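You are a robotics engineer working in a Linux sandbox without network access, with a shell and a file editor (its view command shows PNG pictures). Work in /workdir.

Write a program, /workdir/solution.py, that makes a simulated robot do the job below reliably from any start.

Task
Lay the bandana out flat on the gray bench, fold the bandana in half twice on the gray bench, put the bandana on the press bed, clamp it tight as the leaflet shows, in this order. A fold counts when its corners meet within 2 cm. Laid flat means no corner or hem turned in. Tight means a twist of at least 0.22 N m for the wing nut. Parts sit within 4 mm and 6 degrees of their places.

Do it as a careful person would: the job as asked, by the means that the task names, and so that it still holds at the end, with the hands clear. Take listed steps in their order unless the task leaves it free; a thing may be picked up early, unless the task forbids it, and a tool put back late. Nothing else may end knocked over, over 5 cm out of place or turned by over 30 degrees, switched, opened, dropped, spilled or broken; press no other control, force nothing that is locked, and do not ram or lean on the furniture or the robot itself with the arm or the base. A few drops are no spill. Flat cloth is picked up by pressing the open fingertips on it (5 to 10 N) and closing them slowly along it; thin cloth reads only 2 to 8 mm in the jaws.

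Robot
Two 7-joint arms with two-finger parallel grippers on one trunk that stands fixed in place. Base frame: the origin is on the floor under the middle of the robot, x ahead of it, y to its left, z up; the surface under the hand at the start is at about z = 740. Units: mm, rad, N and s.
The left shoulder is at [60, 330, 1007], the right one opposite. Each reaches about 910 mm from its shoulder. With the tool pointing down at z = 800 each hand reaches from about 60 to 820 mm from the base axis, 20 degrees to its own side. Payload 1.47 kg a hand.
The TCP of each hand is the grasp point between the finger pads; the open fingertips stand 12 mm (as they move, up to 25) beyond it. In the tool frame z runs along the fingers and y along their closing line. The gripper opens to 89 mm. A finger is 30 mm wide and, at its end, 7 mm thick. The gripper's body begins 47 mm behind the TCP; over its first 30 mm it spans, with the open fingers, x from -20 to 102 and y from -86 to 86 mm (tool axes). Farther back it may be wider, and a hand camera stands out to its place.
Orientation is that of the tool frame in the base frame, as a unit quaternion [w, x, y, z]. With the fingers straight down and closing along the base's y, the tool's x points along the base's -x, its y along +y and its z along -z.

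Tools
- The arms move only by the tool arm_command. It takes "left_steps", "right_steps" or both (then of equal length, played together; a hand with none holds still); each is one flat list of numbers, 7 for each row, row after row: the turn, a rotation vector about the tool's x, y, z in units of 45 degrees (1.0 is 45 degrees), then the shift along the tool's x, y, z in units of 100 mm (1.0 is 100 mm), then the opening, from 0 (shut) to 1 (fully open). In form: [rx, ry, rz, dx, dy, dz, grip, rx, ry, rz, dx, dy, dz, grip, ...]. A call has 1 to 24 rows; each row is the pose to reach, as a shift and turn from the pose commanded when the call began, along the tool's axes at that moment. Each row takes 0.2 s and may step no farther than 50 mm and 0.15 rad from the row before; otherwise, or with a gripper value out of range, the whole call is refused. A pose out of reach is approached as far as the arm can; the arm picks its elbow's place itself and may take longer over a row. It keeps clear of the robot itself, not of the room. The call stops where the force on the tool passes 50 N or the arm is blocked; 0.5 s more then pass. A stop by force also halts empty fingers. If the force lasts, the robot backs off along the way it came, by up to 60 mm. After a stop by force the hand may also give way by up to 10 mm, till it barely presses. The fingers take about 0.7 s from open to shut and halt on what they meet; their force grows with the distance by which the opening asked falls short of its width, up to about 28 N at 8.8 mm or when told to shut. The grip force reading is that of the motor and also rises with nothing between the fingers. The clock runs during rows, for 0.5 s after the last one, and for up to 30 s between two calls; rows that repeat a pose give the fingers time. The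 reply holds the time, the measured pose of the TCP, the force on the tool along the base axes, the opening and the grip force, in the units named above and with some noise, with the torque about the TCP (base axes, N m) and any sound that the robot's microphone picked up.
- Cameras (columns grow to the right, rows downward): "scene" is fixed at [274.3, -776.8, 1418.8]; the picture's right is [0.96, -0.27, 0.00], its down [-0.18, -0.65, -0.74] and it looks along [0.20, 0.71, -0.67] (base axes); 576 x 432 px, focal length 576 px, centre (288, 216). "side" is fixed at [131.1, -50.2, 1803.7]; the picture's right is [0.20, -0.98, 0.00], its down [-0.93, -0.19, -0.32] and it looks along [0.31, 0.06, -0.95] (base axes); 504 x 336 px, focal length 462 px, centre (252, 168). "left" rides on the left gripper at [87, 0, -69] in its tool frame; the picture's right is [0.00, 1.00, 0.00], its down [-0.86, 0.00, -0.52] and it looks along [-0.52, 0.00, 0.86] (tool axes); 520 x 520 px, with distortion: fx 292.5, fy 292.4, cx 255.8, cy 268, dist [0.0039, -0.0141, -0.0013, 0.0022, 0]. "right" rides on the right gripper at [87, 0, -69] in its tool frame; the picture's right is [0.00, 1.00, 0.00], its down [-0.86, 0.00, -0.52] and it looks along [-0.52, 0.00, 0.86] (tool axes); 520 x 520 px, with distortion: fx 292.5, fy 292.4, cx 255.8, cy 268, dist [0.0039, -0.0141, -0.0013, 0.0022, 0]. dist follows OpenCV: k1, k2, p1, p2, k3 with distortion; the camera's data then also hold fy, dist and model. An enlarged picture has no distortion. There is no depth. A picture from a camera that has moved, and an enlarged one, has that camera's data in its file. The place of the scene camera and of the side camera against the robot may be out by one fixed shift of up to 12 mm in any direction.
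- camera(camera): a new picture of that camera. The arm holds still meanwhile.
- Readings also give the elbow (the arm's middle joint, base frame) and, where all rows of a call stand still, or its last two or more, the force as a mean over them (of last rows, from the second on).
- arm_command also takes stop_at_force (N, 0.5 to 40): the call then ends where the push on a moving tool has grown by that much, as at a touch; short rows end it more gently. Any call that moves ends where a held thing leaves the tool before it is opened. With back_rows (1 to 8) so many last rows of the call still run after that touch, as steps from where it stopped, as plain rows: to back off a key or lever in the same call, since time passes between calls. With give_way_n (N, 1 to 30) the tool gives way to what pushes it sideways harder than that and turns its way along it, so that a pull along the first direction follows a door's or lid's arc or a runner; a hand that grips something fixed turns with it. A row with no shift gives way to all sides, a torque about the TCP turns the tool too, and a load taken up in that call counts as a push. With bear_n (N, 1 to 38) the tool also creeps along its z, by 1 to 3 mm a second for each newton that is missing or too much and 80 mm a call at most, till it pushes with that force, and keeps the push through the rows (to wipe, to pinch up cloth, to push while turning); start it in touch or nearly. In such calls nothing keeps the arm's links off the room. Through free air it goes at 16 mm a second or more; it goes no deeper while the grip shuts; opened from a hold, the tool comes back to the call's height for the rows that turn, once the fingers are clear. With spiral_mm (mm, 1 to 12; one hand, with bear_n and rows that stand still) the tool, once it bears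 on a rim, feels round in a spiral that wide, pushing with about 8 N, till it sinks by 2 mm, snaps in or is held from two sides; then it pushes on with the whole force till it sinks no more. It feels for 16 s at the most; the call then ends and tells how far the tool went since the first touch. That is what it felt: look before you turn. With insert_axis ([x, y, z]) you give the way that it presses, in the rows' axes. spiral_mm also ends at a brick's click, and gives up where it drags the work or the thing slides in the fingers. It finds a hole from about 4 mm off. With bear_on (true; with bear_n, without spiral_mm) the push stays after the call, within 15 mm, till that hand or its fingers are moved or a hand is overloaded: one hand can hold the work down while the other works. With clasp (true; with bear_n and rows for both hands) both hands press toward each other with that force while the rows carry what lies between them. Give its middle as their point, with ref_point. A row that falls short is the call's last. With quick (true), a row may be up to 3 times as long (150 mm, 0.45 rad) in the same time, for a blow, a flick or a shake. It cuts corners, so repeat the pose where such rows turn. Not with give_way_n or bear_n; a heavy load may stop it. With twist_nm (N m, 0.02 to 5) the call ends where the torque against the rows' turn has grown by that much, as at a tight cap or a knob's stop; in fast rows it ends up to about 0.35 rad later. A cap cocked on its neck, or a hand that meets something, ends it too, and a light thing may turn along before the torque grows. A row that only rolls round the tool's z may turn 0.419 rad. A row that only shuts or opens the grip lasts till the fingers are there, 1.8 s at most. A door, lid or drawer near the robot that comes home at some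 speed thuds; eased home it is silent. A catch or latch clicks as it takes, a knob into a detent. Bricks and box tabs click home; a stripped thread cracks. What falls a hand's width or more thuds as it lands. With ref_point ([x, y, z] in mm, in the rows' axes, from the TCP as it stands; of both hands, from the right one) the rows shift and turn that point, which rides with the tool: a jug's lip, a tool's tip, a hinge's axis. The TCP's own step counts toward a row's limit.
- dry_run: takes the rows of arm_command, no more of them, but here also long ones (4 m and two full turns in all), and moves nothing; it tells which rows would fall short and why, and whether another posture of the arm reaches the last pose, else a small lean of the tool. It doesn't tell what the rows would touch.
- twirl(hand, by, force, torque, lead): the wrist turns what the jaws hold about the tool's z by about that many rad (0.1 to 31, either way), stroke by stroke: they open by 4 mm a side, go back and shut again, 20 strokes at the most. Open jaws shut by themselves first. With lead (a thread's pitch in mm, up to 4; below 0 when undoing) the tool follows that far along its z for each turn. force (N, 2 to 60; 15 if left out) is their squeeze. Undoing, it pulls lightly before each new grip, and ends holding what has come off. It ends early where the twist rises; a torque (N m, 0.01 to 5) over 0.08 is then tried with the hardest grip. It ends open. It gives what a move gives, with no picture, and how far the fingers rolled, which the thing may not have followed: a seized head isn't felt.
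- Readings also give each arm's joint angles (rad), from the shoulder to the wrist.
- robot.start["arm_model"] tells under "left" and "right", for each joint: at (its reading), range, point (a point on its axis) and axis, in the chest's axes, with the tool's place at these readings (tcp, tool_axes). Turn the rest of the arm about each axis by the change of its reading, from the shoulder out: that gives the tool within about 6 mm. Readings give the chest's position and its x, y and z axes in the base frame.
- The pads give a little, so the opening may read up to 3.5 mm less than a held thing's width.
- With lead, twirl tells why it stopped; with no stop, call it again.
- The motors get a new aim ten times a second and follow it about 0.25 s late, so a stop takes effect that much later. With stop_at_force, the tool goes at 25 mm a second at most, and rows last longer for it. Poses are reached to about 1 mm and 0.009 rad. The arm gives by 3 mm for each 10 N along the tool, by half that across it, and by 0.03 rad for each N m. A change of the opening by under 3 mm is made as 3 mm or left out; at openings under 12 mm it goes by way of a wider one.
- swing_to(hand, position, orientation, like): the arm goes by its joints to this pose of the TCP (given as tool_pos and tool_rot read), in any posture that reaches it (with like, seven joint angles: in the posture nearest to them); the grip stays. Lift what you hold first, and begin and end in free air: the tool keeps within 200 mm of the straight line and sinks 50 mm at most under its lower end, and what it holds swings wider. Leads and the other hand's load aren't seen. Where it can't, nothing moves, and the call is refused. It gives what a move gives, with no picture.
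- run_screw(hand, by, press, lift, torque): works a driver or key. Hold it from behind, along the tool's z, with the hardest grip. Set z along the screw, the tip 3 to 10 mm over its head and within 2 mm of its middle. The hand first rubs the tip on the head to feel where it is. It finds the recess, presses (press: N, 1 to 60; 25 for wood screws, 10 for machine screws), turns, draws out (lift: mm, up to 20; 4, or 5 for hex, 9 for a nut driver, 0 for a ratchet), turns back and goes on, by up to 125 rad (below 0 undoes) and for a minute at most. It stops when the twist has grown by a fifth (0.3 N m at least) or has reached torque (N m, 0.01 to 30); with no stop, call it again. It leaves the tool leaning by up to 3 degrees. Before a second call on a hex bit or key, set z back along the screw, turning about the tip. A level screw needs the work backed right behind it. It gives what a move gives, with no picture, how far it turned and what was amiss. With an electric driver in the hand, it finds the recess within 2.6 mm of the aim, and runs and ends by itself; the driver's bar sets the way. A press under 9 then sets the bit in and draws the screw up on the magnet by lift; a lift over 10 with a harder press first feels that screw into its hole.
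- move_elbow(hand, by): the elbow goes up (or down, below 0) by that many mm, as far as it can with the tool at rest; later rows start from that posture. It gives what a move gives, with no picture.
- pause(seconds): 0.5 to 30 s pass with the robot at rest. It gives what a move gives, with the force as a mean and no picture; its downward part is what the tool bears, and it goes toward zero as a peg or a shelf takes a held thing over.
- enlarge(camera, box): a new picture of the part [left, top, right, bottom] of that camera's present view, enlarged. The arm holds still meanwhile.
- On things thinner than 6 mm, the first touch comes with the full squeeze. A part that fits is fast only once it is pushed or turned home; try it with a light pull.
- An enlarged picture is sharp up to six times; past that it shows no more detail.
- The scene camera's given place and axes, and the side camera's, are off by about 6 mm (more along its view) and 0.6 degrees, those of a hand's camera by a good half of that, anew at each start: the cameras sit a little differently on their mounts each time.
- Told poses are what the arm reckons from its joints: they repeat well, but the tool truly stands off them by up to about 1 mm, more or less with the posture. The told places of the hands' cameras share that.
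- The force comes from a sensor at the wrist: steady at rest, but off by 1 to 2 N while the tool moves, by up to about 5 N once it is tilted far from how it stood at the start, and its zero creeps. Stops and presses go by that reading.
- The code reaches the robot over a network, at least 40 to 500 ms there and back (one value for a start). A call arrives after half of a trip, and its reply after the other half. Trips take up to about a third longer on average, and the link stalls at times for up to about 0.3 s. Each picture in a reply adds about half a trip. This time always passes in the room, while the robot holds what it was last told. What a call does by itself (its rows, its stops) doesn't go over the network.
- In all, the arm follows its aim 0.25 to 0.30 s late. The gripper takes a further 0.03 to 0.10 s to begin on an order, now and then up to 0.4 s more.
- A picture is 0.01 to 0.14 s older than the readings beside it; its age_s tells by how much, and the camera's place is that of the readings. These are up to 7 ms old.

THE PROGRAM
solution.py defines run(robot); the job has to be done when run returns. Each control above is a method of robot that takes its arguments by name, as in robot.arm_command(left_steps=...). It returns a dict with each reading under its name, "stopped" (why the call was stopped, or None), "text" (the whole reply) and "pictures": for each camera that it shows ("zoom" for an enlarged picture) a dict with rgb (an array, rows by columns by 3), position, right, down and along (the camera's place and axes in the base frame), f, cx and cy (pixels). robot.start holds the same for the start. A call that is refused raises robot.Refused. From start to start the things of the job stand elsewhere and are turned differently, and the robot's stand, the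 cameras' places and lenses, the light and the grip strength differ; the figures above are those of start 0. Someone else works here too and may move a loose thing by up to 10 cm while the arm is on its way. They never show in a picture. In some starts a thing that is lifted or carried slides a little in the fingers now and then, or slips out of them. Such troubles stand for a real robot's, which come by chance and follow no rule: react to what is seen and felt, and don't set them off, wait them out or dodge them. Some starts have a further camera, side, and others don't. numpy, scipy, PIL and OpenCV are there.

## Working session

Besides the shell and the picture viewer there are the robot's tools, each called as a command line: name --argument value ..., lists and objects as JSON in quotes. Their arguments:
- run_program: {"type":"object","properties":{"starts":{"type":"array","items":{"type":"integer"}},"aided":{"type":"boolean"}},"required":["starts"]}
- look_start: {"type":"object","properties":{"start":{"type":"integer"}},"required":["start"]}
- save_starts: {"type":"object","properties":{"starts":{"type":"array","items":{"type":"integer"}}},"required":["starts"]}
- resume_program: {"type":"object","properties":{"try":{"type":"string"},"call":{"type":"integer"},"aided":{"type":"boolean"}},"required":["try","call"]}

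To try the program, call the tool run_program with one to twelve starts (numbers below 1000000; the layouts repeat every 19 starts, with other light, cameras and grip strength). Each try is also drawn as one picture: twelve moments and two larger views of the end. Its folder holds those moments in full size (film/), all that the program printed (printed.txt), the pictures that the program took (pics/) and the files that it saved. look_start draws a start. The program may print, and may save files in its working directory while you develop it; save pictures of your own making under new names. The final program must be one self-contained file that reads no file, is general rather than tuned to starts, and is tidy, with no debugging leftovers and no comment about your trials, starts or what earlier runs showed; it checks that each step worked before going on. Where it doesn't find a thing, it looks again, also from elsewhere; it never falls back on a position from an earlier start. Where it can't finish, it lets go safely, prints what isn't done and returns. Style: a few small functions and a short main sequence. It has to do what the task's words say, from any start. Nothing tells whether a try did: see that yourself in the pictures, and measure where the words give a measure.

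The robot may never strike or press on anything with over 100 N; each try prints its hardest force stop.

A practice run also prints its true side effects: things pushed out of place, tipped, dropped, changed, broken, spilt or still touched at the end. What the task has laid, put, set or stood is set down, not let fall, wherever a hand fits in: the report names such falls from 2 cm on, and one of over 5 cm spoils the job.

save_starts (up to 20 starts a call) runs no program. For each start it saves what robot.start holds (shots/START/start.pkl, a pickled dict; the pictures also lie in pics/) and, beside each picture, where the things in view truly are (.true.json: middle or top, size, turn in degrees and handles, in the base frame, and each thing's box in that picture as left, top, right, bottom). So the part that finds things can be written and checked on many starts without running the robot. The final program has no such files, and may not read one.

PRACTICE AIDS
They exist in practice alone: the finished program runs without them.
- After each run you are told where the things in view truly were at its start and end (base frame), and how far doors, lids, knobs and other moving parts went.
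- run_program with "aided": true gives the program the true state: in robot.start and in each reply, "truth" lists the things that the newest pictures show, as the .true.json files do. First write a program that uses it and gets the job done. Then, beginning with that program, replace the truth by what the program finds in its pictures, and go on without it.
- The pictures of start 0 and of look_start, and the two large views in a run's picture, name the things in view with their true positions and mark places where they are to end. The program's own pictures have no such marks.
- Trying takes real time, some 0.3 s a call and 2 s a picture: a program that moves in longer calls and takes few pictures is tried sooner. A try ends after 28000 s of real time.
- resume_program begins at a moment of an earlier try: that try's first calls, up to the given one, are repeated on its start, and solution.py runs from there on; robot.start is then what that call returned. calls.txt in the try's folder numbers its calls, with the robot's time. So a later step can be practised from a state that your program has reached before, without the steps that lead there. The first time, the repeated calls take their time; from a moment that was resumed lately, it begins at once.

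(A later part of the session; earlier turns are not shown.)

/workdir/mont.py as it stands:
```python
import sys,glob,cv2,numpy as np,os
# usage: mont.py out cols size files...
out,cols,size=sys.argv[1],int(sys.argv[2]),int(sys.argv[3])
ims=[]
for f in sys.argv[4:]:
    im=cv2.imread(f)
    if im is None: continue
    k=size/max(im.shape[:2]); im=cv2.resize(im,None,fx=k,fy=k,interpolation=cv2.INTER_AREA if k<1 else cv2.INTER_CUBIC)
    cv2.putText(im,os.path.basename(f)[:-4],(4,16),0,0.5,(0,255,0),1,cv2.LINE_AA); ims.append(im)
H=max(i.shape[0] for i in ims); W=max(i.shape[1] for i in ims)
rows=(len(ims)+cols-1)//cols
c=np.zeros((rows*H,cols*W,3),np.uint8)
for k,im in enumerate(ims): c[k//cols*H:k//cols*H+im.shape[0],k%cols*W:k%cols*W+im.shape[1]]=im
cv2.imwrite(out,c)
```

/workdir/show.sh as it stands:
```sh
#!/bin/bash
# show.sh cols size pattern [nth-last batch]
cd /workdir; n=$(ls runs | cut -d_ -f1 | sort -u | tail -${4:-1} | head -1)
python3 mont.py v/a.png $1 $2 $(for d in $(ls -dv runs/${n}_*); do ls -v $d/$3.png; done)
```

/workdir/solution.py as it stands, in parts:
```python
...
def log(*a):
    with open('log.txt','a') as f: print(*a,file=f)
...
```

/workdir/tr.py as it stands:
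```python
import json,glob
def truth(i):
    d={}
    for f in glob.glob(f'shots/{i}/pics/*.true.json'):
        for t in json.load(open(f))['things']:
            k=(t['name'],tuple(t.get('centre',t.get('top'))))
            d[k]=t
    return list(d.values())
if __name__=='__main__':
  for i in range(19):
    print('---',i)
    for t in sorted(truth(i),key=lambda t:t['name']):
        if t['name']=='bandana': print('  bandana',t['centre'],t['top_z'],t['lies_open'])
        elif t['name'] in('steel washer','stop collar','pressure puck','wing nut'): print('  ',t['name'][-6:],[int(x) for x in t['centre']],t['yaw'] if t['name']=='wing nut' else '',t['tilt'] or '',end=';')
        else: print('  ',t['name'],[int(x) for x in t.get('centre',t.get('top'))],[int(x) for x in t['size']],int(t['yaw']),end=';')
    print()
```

run_program --starts '[0,1,2,3]' --aided true

```text
start 0: the program ran to its end; ended at 56 s after 21 calls; force stops 0; side effects: none; picture: runs/006_start0/film.png
truly, at the start (base frame, mm): bandana middle [508.0, 29.0, 767.0], its own corners [[420.0, 99.0, 741.0], [506.0, 31.0, 741.0], [565.0, -64.0, 741.0], [513.0, 75.0, 779.0]], 17% lying open; gray bench top [618.0, -10.0, 740.0], turned -90.0 degrees; press bed top [433.0, -335.0, 756.0], turned -90.0 degrees; diamond resist plate middle [438.0, 283.0, 770.0], turned -85.0 degrees; pressure puck middle [319.0, 211.0, 757.0], turned -85.0 degrees; clamp bar middle [425.0, 417.0, 762.0], turned -85.0 degrees; stop collar middle [347.0, 345.0, 757.0], turned -85.0 degrees; steel washer middle [528.0, 230.0, 757.0], turned -85.0 degrees; stop collar middle [516.0, 360.0, 757.0], turned -85.0 degrees; steel washer middle [587.0, 236.0, 757.0], turned -85.0 degrees; wing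 nut middle [244.0, 289.0, 748.0], turned 0.0 degrees; wing nut middle [663.0, 260.0, 748.0], turned 60.0 degrees; press parts board middle [434.0, 317.0, 750.0], turned -85.0 degrees; shibori press middle [433.0, -335.0, 782.0], turned -90.0 degrees; press leaflet middle [770.0, -76.0, 873.0], turned -75.0 degrees
truly, at the end (base frame, mm): bandana middle [352.0, -49.0, 746.0], its own corners [[291.0, 167.0, 741.0], [499.0, 1.0, 741.0], [326.0, -233.0, 770.0], [377.0, -110.0, 741.0]], 49% lying open; gray bench top [618.0, -10.0, 740.0], turned -90.0 degrees; press bed top [433.0, -335.0, 756.0], turned -90.0 degrees; diamond resist plate middle [438.0, 283.0, 770.0], turned -85.0 degrees; pressure puck middle [318.0, 213.0, 757.0], turned -94.0 degrees; clamp bar middle [425.0, 417.0, 762.0], turned -85.0 degrees; stop collar middle [347.0, 345.0, 757.0], turned -85.0 degrees; steel washer middle [528.0, 231.0, 757.0], turned -85.0 degrees; stop collar middle [516.0, 360.0, 757.0], turned -85.0 degrees; steel washer middle [587.0, 236.0, 757.0], turned -85.0 degrees; wing nut middle [244.0, 289.0, 748.0], turned 0.0 degrees; wing nut middle [663.0, 260.0, 748.0], turned 60.0 degrees; press parts board middle [434.0, 318.0, 750.0], turned -85.0 degrees; shibori press middle [433.0, -335.0, 782.0], turned -90.0 degrees; press leaflet middle [770.0, -76.0, 873.0], turned -75.0 degrees

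start 1: the program ran to its end; ended at 54 s after 21 calls; force stops 0; side effects: none; picture: runs/006_start1/film.png
truly, at the start (base frame, mm): bandana middle [399.0, 95.0, 760.0], its own corners [[308.0, 144.0, 742.0], [394.0, 98.0, 741.0], [501.0, 36.0, 741.0], [353.0, 109.0, 770.0]], 18% lying open; gray bench top [618.0, 90.0, 740.0], turned -90.0 degrees; press bed top [433.0, -235.0, 756.0], turned -90.0 degrees; diamond resist plate middle [433.0, 380.0, 770.0], turned -90.0 degrees; pressure puck middle [308.0, 320.0, 757.0], turned -90.0 degrees; clamp bar middle [433.0, 515.0, 762.0], turned -90.0 degrees; stop collar middle [348.0, 450.0, 757.0], turned -90.0 degrees; steel washer middle [518.0, 320.0, 757.0], turned -90.0 degrees; stop collar middle [518.0, 450.0, 757.0], turned -90.0 degrees; steel washer middle [578.0, 320.0, 757.0], turned -90.0 degrees; wing nut middle [255.0, 393.0, 756.0], turned 98.0 degrees; wing nut middle [672.0, 339.0, 748.0], turned 33.0 degrees; press parts board middle [433.0, 415.0, 750.0], turned -90.0 degrees; shibori press middle [433.0, -235.0, 782.0], turned -90.0 degrees; press leaflet middle [747.0, 51.0, 873.0], turned -89.0 degrees
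truly, at the end (base frame, mm): bandana middle [463.0, 52.0, 752.0], its own corners [[378.0, 202.0, 763.0], [392.0, 133.0, 741.0], [483.0, -115.0, 745.0], [433.0, -76.0, 740.0]], 29% lying open; gray bench top [618.0, 90.0, 740.0], turned -90.0 degrees; press bed top [433.0, -235.0, 756.0], turned -90.0 degrees; diamond resist plate middle [433.0, 380.0, 770.0], turned -90.0 degrees; pressure puck middle [308.0, 320.0, 757.0], turned -90.0 degrees; clamp bar middle [433.0, 515.0, 762.0], turned -90.0 degrees; stop collar middle [348.0, 450.0, 757.0], turned -90.0 degrees; steel washer middle [518.0, 320.0, 757.0], turned -90.0 degrees; stop collar middle [518.0, 450.0, 757.0], turned -90.0 degrees; steel washer middle [578.0, 320.0, 757.0], turned -90.0 degrees; wing nut middle [255.0, 393.0, 756.0], turned 98.0 degrees; wing nut middle [672.0, 339.0, 748.0], turned 33.0 degrees; press parts board middle [433.0, 415.0, 750.0], turned -90.0 degrees; shibori press middle [433.0, -235.0, 782.0], turned -90.0 degrees; press leaflet middle [747.0, 51.0, 873.0], turned -89.0 degrees

start 2: the program ran to its end; ended at 48 s after 21 calls; force stops 0; side effects: none; picture: runs/006_start2/film.png
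truly, at the start (base frame, mm): bandana middle [485.0, 126.0, 765.0], its own corners [[379.0, 160.0, 747.0], [464.0, 137.0, 741.0], [597.0, 83.0, 741.0], [445.0, 159.0, 781.0]], 17% lying open; gray bench top [668.0, 140.0, 740.0], turned -90.0 degrees; press bed top [483.0, -185.0, 756.0], turned -90.0 degrees; diamond resist plate middle [481.0, 426.0, 770.0], turned -92.0 degrees; pressure puck middle [353.0, 371.0, 757.0], turned -92.0 degrees; clamp bar middle [486.0, 560.0, 762.0], turned -92.0 degrees; stop collar middle [399.0, 499.0, 757.0], turned -92.0 degrees; steel washer middle [563.0, 362.0, 757.0], turned -92.0 degrees; stop collar middle [568.0, 492.0, 757.0], turned -92.0 degrees; steel washer middle [623.0, 360.0, 757.0], turned -92.0 degrees; wing nut middle [291.0, 386.0, 748.0], turned 6.0 degrees; wing nut middle [678.0, 574.0, 748.0], turned 21.0 degrees; press parts board middle [482.0, 461.0, 750.0], turned -92.0 degrees; shibori press middle [483.0, -185.0, 782.0], turned -90.0 degrees; press leaflet middle [794.0, 74.0, 873.0], turned -82.0 degrees
truly, at the end (base frame, mm): bandana middle [505.0, 106.0, 755.0], its own corners [[463.0, 281.0, 742.0], [453.0, 158.0, 741.0], [542.0, -67.0, 744.0], [405.0, 16.0, 741.0]], 33% lying open; gray bench top [668.0, 140.0, 740.0], turned -90.0 degrees; press bed top [483.0, -185.0, 756.0], turned -90.0 degrees; diamond resist plate middle [481.0, 426.0, 770.0], turned -92.0 degrees; pressure puck middle [353.0, 371.0, 757.0], turned -92.0 degrees; clamp bar middle [486.0, 560.0, 762.0], turned -92.0 degrees; stop collar middle [399.0, 499.0, 757.0], turned -92.0 degrees; steel washer middle [563.0, 362.0, 757.0], turned -92.0 degrees; stop collar middle [568.0, 492.0, 757.0], turned -92.0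 degrees; steel washer middle [623.0, 360.0, 757.0], turned -92.0 degrees; wing nut middle [291.0, 386.0, 748.0], turned 6.0 degrees; wing nut middle [678.0, 574.0, 748.0], turned 21.0 degrees; press parts board middle [482.0, 461.0, 750.0], turned -92.0 degrees; shibori press middle [483.0, -185.0, 782.0], turned -90.0 degrees; press leaflet middle [794.0, 74.0, 873.0], turned -82.0 degrees

start 3: the program ran to its end; ended at 52 s after 21 calls; force stops 0; side effects: none; picture: runs/006_start3/film.png
truly, at the start (base frame, mm): bandana middle [487.0, 83.0, 767.0], its own corners [[382.0, 121.0, 741.0], [480.0, 81.0, 741.0], [556.0, 15.0, 741.0], [483.0, 125.0, 792.0]], 16% lying open; gray bench top [668.0, 40.0, 740.0], turned -90.0 degrees; press bed top [483.0, -285.0, 756.0], turned -90.0 degrees; diamond resist plate middle [483.0, 330.0, 770.0], turned -90.0 degrees; pressure puck middle [358.0, 270.0, 757.0], turned -90.0 degrees; clamp bar middle [515.0, 496.0, 757.0], turned 103.0 degrees; stop collar middle [398.0, 400.0, 757.0], turned -90.0 degrees; steel washer middle [568.0, 270.0, 757.0], turned -90.0 degrees; stop collar middle [568.0, 400.0, 757.0], turned -90.0 degrees; steel washer middle [628.0, 270.0, 757.0], turned -90.0 degrees; wing nut middle [308.0, 307.0, 756.0], turned 86.0 degrees; wing nut middle [765.0, 291.0, 748.0], turned 41.0 degrees; shibori press middle [483.0, -285.0, 782.0], turned -90.0 degrees; press parts board middle [483.0, 365.0, 750.0], turned -90.0 degrees; press leaflet middle [792.0, -1.0, 873.0], turned -82.0 degrees
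truly, at the end (base frame, mm): bandana middle [494.0, 96.0, 758.0], its own corners [[436.0, 239.0, 744.0], [482.0, 85.0, 741.0], [564.0, 22.0, 741.0], [485.0, 69.0, 787.0]], 24% lying open; gray bench top [668.0, 40.0, 740.0], turned -90.0 degrees; press bed top [483.0, -285.0, 756.0], turned -90.0 degrees; diamond resist plate middle [483.0, 330.0, 770.0], turned -90.0 degrees; pressure puck middle [358.0, 270.0, 757.0], turned -90.0 degrees; clamp bar middle [515.0, 496.0, 757.0], turned 103.0 degrees; stop collar middle [398.0, 400.0, 757.0], turned -90.0 degrees; steel washer middle [568.0, 270.0, 757.0], turned -90.0 degrees; stop collar middle [568.0, 400.0, 757.0], turned -90.0 degrees; steel washer middle [628.0, 270.0, 757.0], turned -90.0 degrees; wing nut middle [308.0, 307.0, 756.0], turned 86.0 degrees; wing nut middle [765.0, 291.0, 748.0], turned 41.0 degrees; press parts board middle [483.0, 365.0, 750.0], turned -90.0 degrees; shibori press middle [483.0, -285.0, 782.0], turned -90.0 degrees; press leaflet middle [792.0, -1.0, 873.0], turned -82.0 degrees
```

```bash
cd /workdir; cut -c1-330 runs/006_start0/log.txt; ./show.sh 4 440 'a?'
```

```text
swing 6s clk 5.6 r [399.4, -325.0, 1000.0] F[-0.1, 0.1, -0.2] w88.8 q[ 0.  -0.5  0.   2.4 -0.   1.2  1.6] 
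swing 8s clk 12.9 l [430.6, 89.8, 879.6] F[-0.3, 0.0, -0.1] w88.8 q[ 0.7  0.  -0.1  2.3  0.   0.8  3. ] 
cmd3 6s clk 14.9 l [430.4, 90.8, 768.7] F[0.1, 0.0, 0.1] w40.0 q[ 0.7  0.3 -0.1  2.4  0.1  0.5  3. ] 
cmd5 32s clk 23.1 l [431.3, 90.3, 766.4] F[-0.5, 0.4, 6.6] w2.0 q[ 0.7  0.3 -0.1  2.4  0.1  0.5  3. ] 
cmd8 19s clk 25.6 l [449.6, 174.9, 888.3] F[0.0, -0.1, -0.3] w2.0 q[ 0.6 -0.1 -0.2  2.3 -0.   0.9  2. ] 
shot right a0 2s ([[449, 193, 869], [484, 72, 741], [549, -67, 744], [491, 86, 794]], 0.22, 886.0)
swing 9s clk 28.2 r [543.5, -53.7, 880.1] F[0.5, 0.2, 0.2] w88.8 q[ 0.5  0.4 -0.   1.8  0.   1.   1.7] 
cmd3 9s clk 30.4 r [544.9, -53.4, 768.2] F[0.0, -0.1, 0.1] w40.0 q[ 0.5  0.6 -0.   1.9  0.   0.7  1.7] 
cmd5 22s clk 35.5 r [546.2, -53.6, 766.2] F[-0.5, -0.4, 6.0] w2.0 q[ 0.5  0.6 -0.   1.9  0.   0.7  1.7] 
cmd9 17s clk 39.0 l [500.8, 126.0, 1039.8] F[0.1, -0.3, 0.0] w2.0 q[ 0.6  0.  -0.1  1.8  0.   1.3  2. ] r [499.4, -173.1, 1036.9] F[0.1, 0.3, -0.1] w1.6 q[ 0.5 -0.  -0.1  1.9 -0.   1.3  1.9] 
cmd1 8s clk 40.8 l [498.7, 143.4, 1040.2] F[0.0, -0.1, -0.2] w2.0 q[ 0.5 -0.  -0.1  1.8 -0.   1.3  2. ] r [499.6, -195.1, 1039.7] F[0.1, 0.5, -0.1] w1.6 q[ 0.4 -0.1 -0.1  1.9 -0.   1.3  1.9] 
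cmd1 4s clk 41.9 l [500.3, 160.4, 1040.1] F[0.1, -0.4, -0.3] w2.0 q[ 0.5 -0.  -0.2  1.9  0.   1.3  1.9] r [499.9, -209.9, 1040.2] F[0.2, 0.1, -0.1] w1.6 q[ 0.4 -0.1 -0.1  1.9 -0.   1.3  1.9] 
cmd1 5s clk 43.0 l [500.3, 169.7, 1039.5] F[0.1, -0.5, 0.2] w2.0 q[ 0.5 -0.  -0.2  1.9 -0.   1.3  1.9] r [500.6, -220.4, 1039.7] F[0.2, 0.8, -0.2] w1.6 q[ 0.4 -0.1 -0.2  1.9 -0.   1.3  1.8] 
cmd1 4s clk 44.0 l [499.5, 179.6, 1040.6] F[0.0, -2.4, -0.1] w2.0 q[ 0.5 -0.1 -0.2  1.9 -0.   1.3  1.9] r [498.8, -229.1, 1040.8] F[0.3, 2.6, -0.3] w1.6 q[ 0.4 -0.1 -0.2  1.9 -0.   1.3  1.8] 
shot scene a1 2s ([[499, 198, 1022], [489, 9, 811], [499, -238, 1025], [483, -106, 905]], 0.14, 1041.0)
shot left a2 2s ([[499, 198, 1022], [484, 9, 811], [499, -238, 1025], [486, -107, 904]], 0.14, 1041.0)
cmd13 13s clk 48.5 l [321.1, 178.2, 776.3] F[0.8, -4.7, 1.2] w2.0 q[ 0.6 -0.1 -0.   2.8 -0.   0.4  2.1] r [325.6, -228.9, 782.8] F[-0.8, 0.4, 20.4] w1.6 q[ 0.4 -0.2 -0.1  2.9 -0.   0.4  2. ] 
cmd5 16s clk 51.8 l [318.6, 211.8, 888.5] F[0.3, -0.2, 0.3] w36.0 q[ 0.5 -0.6 -0.1  2.8 -0.   0.9  2. ] r [316.3, -260.8, 882.8] F[0.5, 0.4, 0.3] w35.6 q[ 0.3 -0.6 -0.1  2.8 -0.1  0.9  1.9] 
swing 3s clk 53.2 l [349.7, 275.0, 1000.3] F[0.0, -0.1, 0.3] w36.0 q[ 0.2 -0.6 -0.   2.5 -0.   1.3  1.8] 
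swing 4s clk 55.6 r [410.0, -71.1, 1034.5] F[-0.2, 0.3, -0.2] w35.6 q[ 0.7 -0.   0.1  1.8 -0.2  1.5  2.3] 
shot right a3 2s ([[291, 167, 741], [499, 1, 741], [326, -233, 770], [377, -110, 741]], 0.49, 774.0)
```

View /workdir/v/a.png

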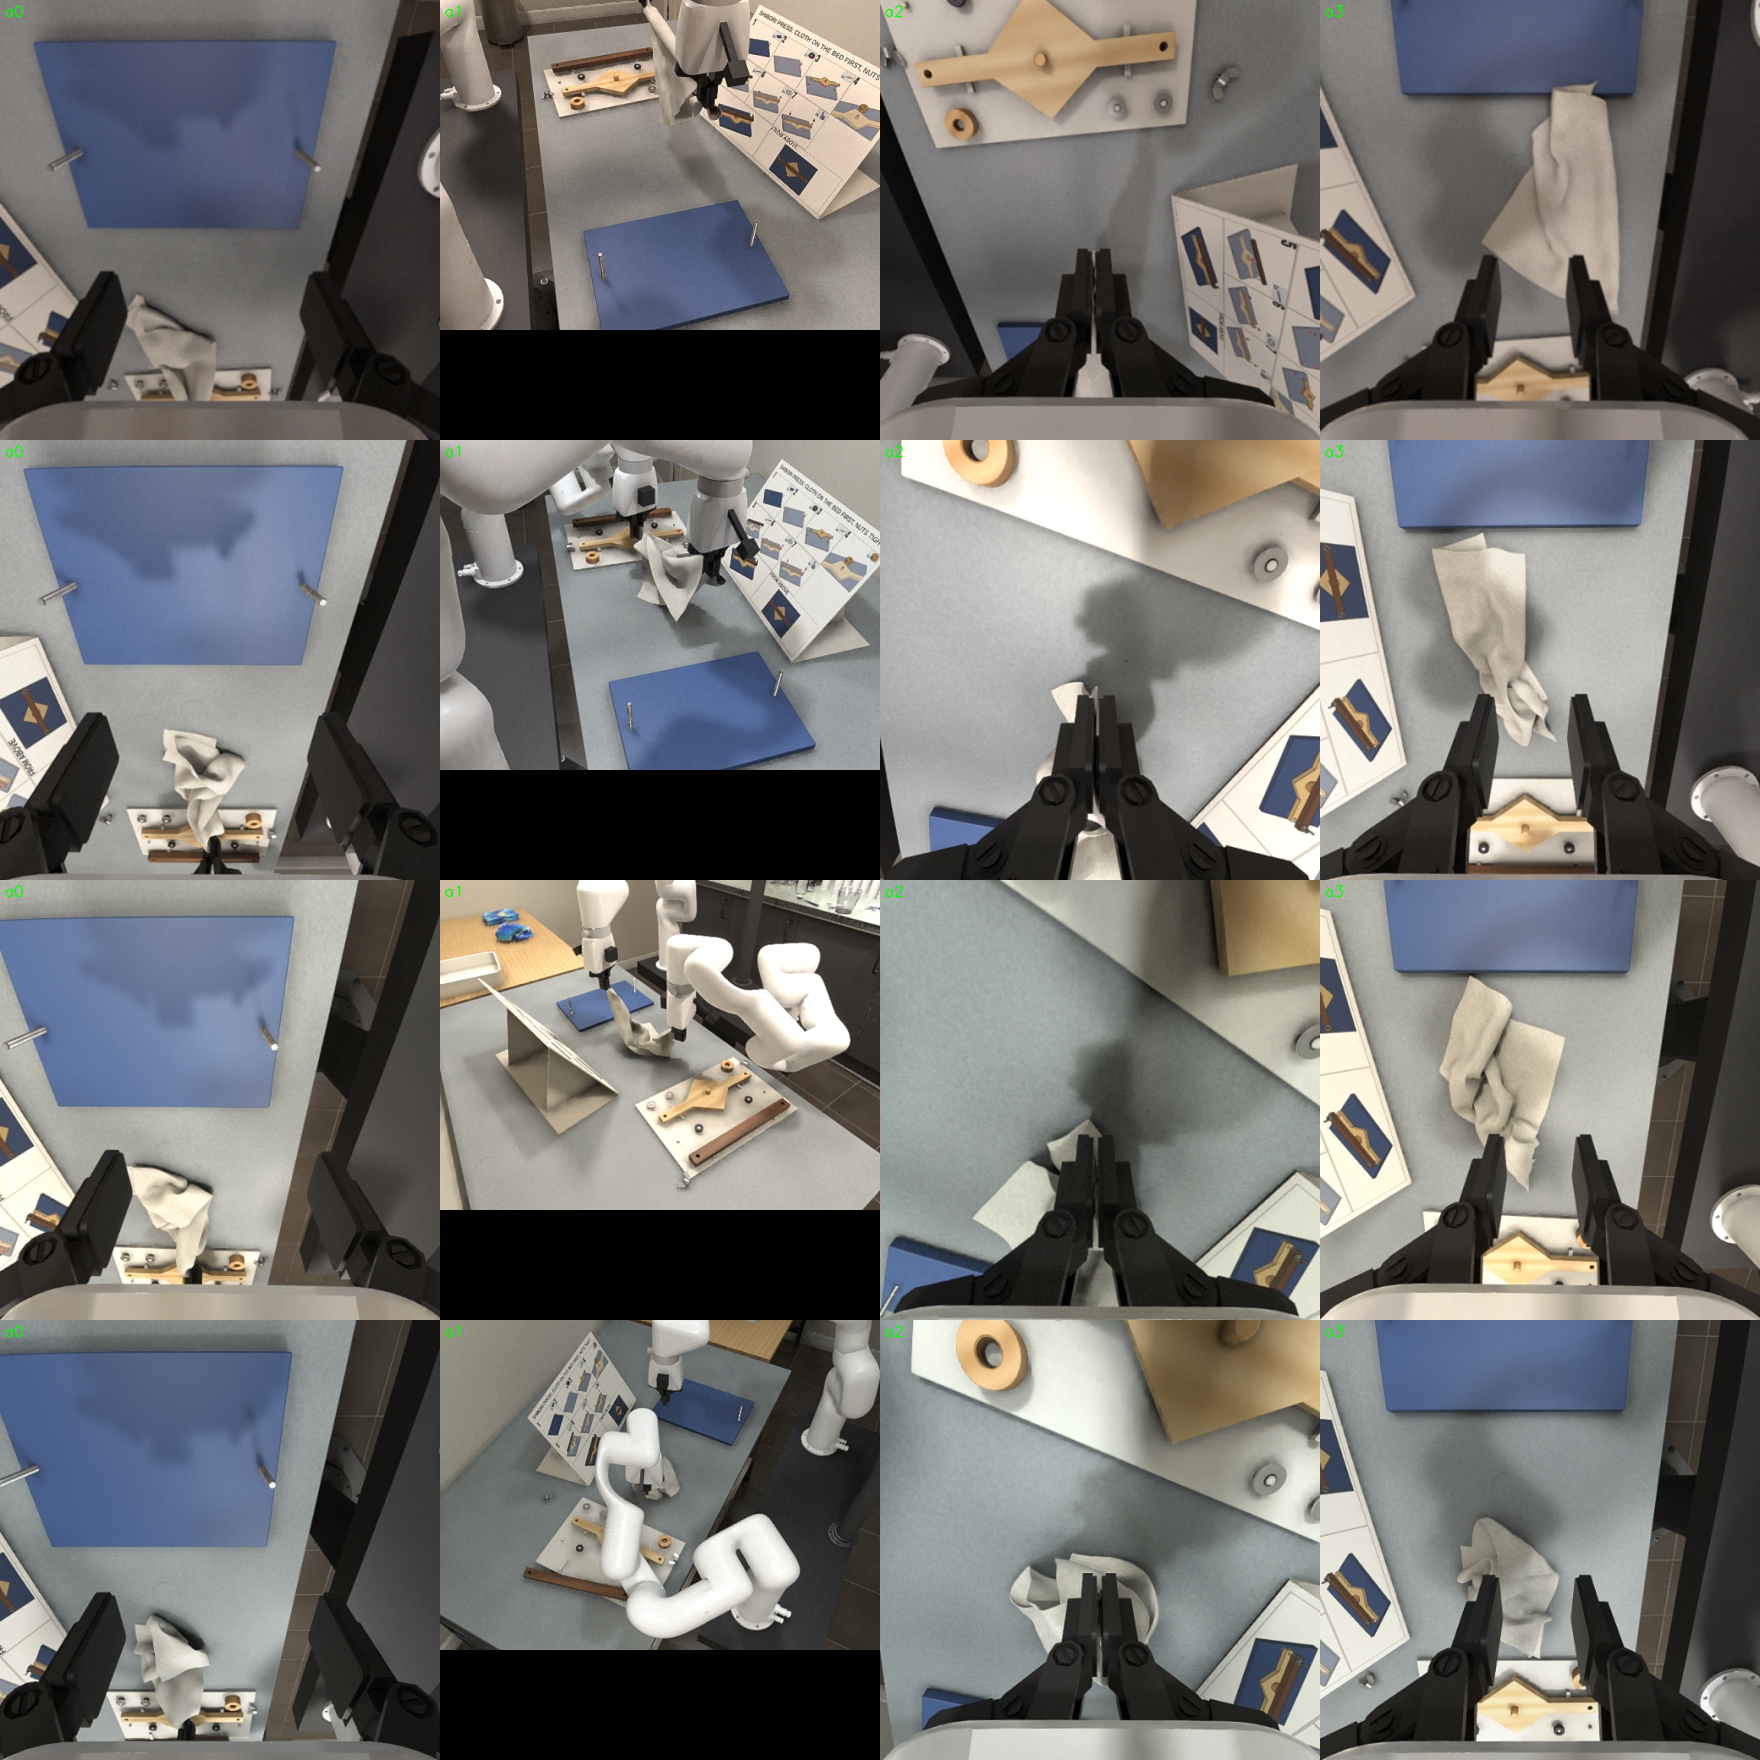

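```bash
cd /workdir; sed -n 5p runs/006_start1/log.txt | cut -c1-420
cat > /tmp/t.py <<'E'
import pickle,numpy as np,cv2
ims=[]
for i in range(0,19):
    s=pickle.load(open(f'shots/{i}/start.pkl','rb'))
    im=s['pictures']['right']['rgb'].astype(np.float32)
    b=cv2.GaussianBlur(im,(0,0),1.0)+2
    c=np.log(b[...,0]/b[...,2]); m=np.median(c[:300])
    v=np.clip((c-m+0.1)/0.4*255,0,255).astype(np.uint8)
    if i%2==0: ims.append(cv2.resize(np.hstack([im[:330,:,::-1].astype(np.uint8),cv2.cvtColor(v[:330],cv2.COLOR_GRAY2BGR)]),None,fx=.7,fy=.7,interpolation=cv2.INTER_AREA))
cv2.imwrite('v/a.png',np.vstack([np.hstack(ims[r*2:r*2+2]) for r in range(5)]))
E
python3 /tmp/t.py
```

```text
cmd10 23s clk 24.4 l [405.5, 228.3, 857.1] F[0.0, 0.1, -0.5] w2.3 q[ 2.1 -2.  -1.1  2.4 -1.5  2.2 -3.1] left hand out of reach, approached as far as the arm can: row 8 (row 8: joint 2, 7 at its end (1 is at the shoulder); short by 23.0 mm and 0.122 rad)
```

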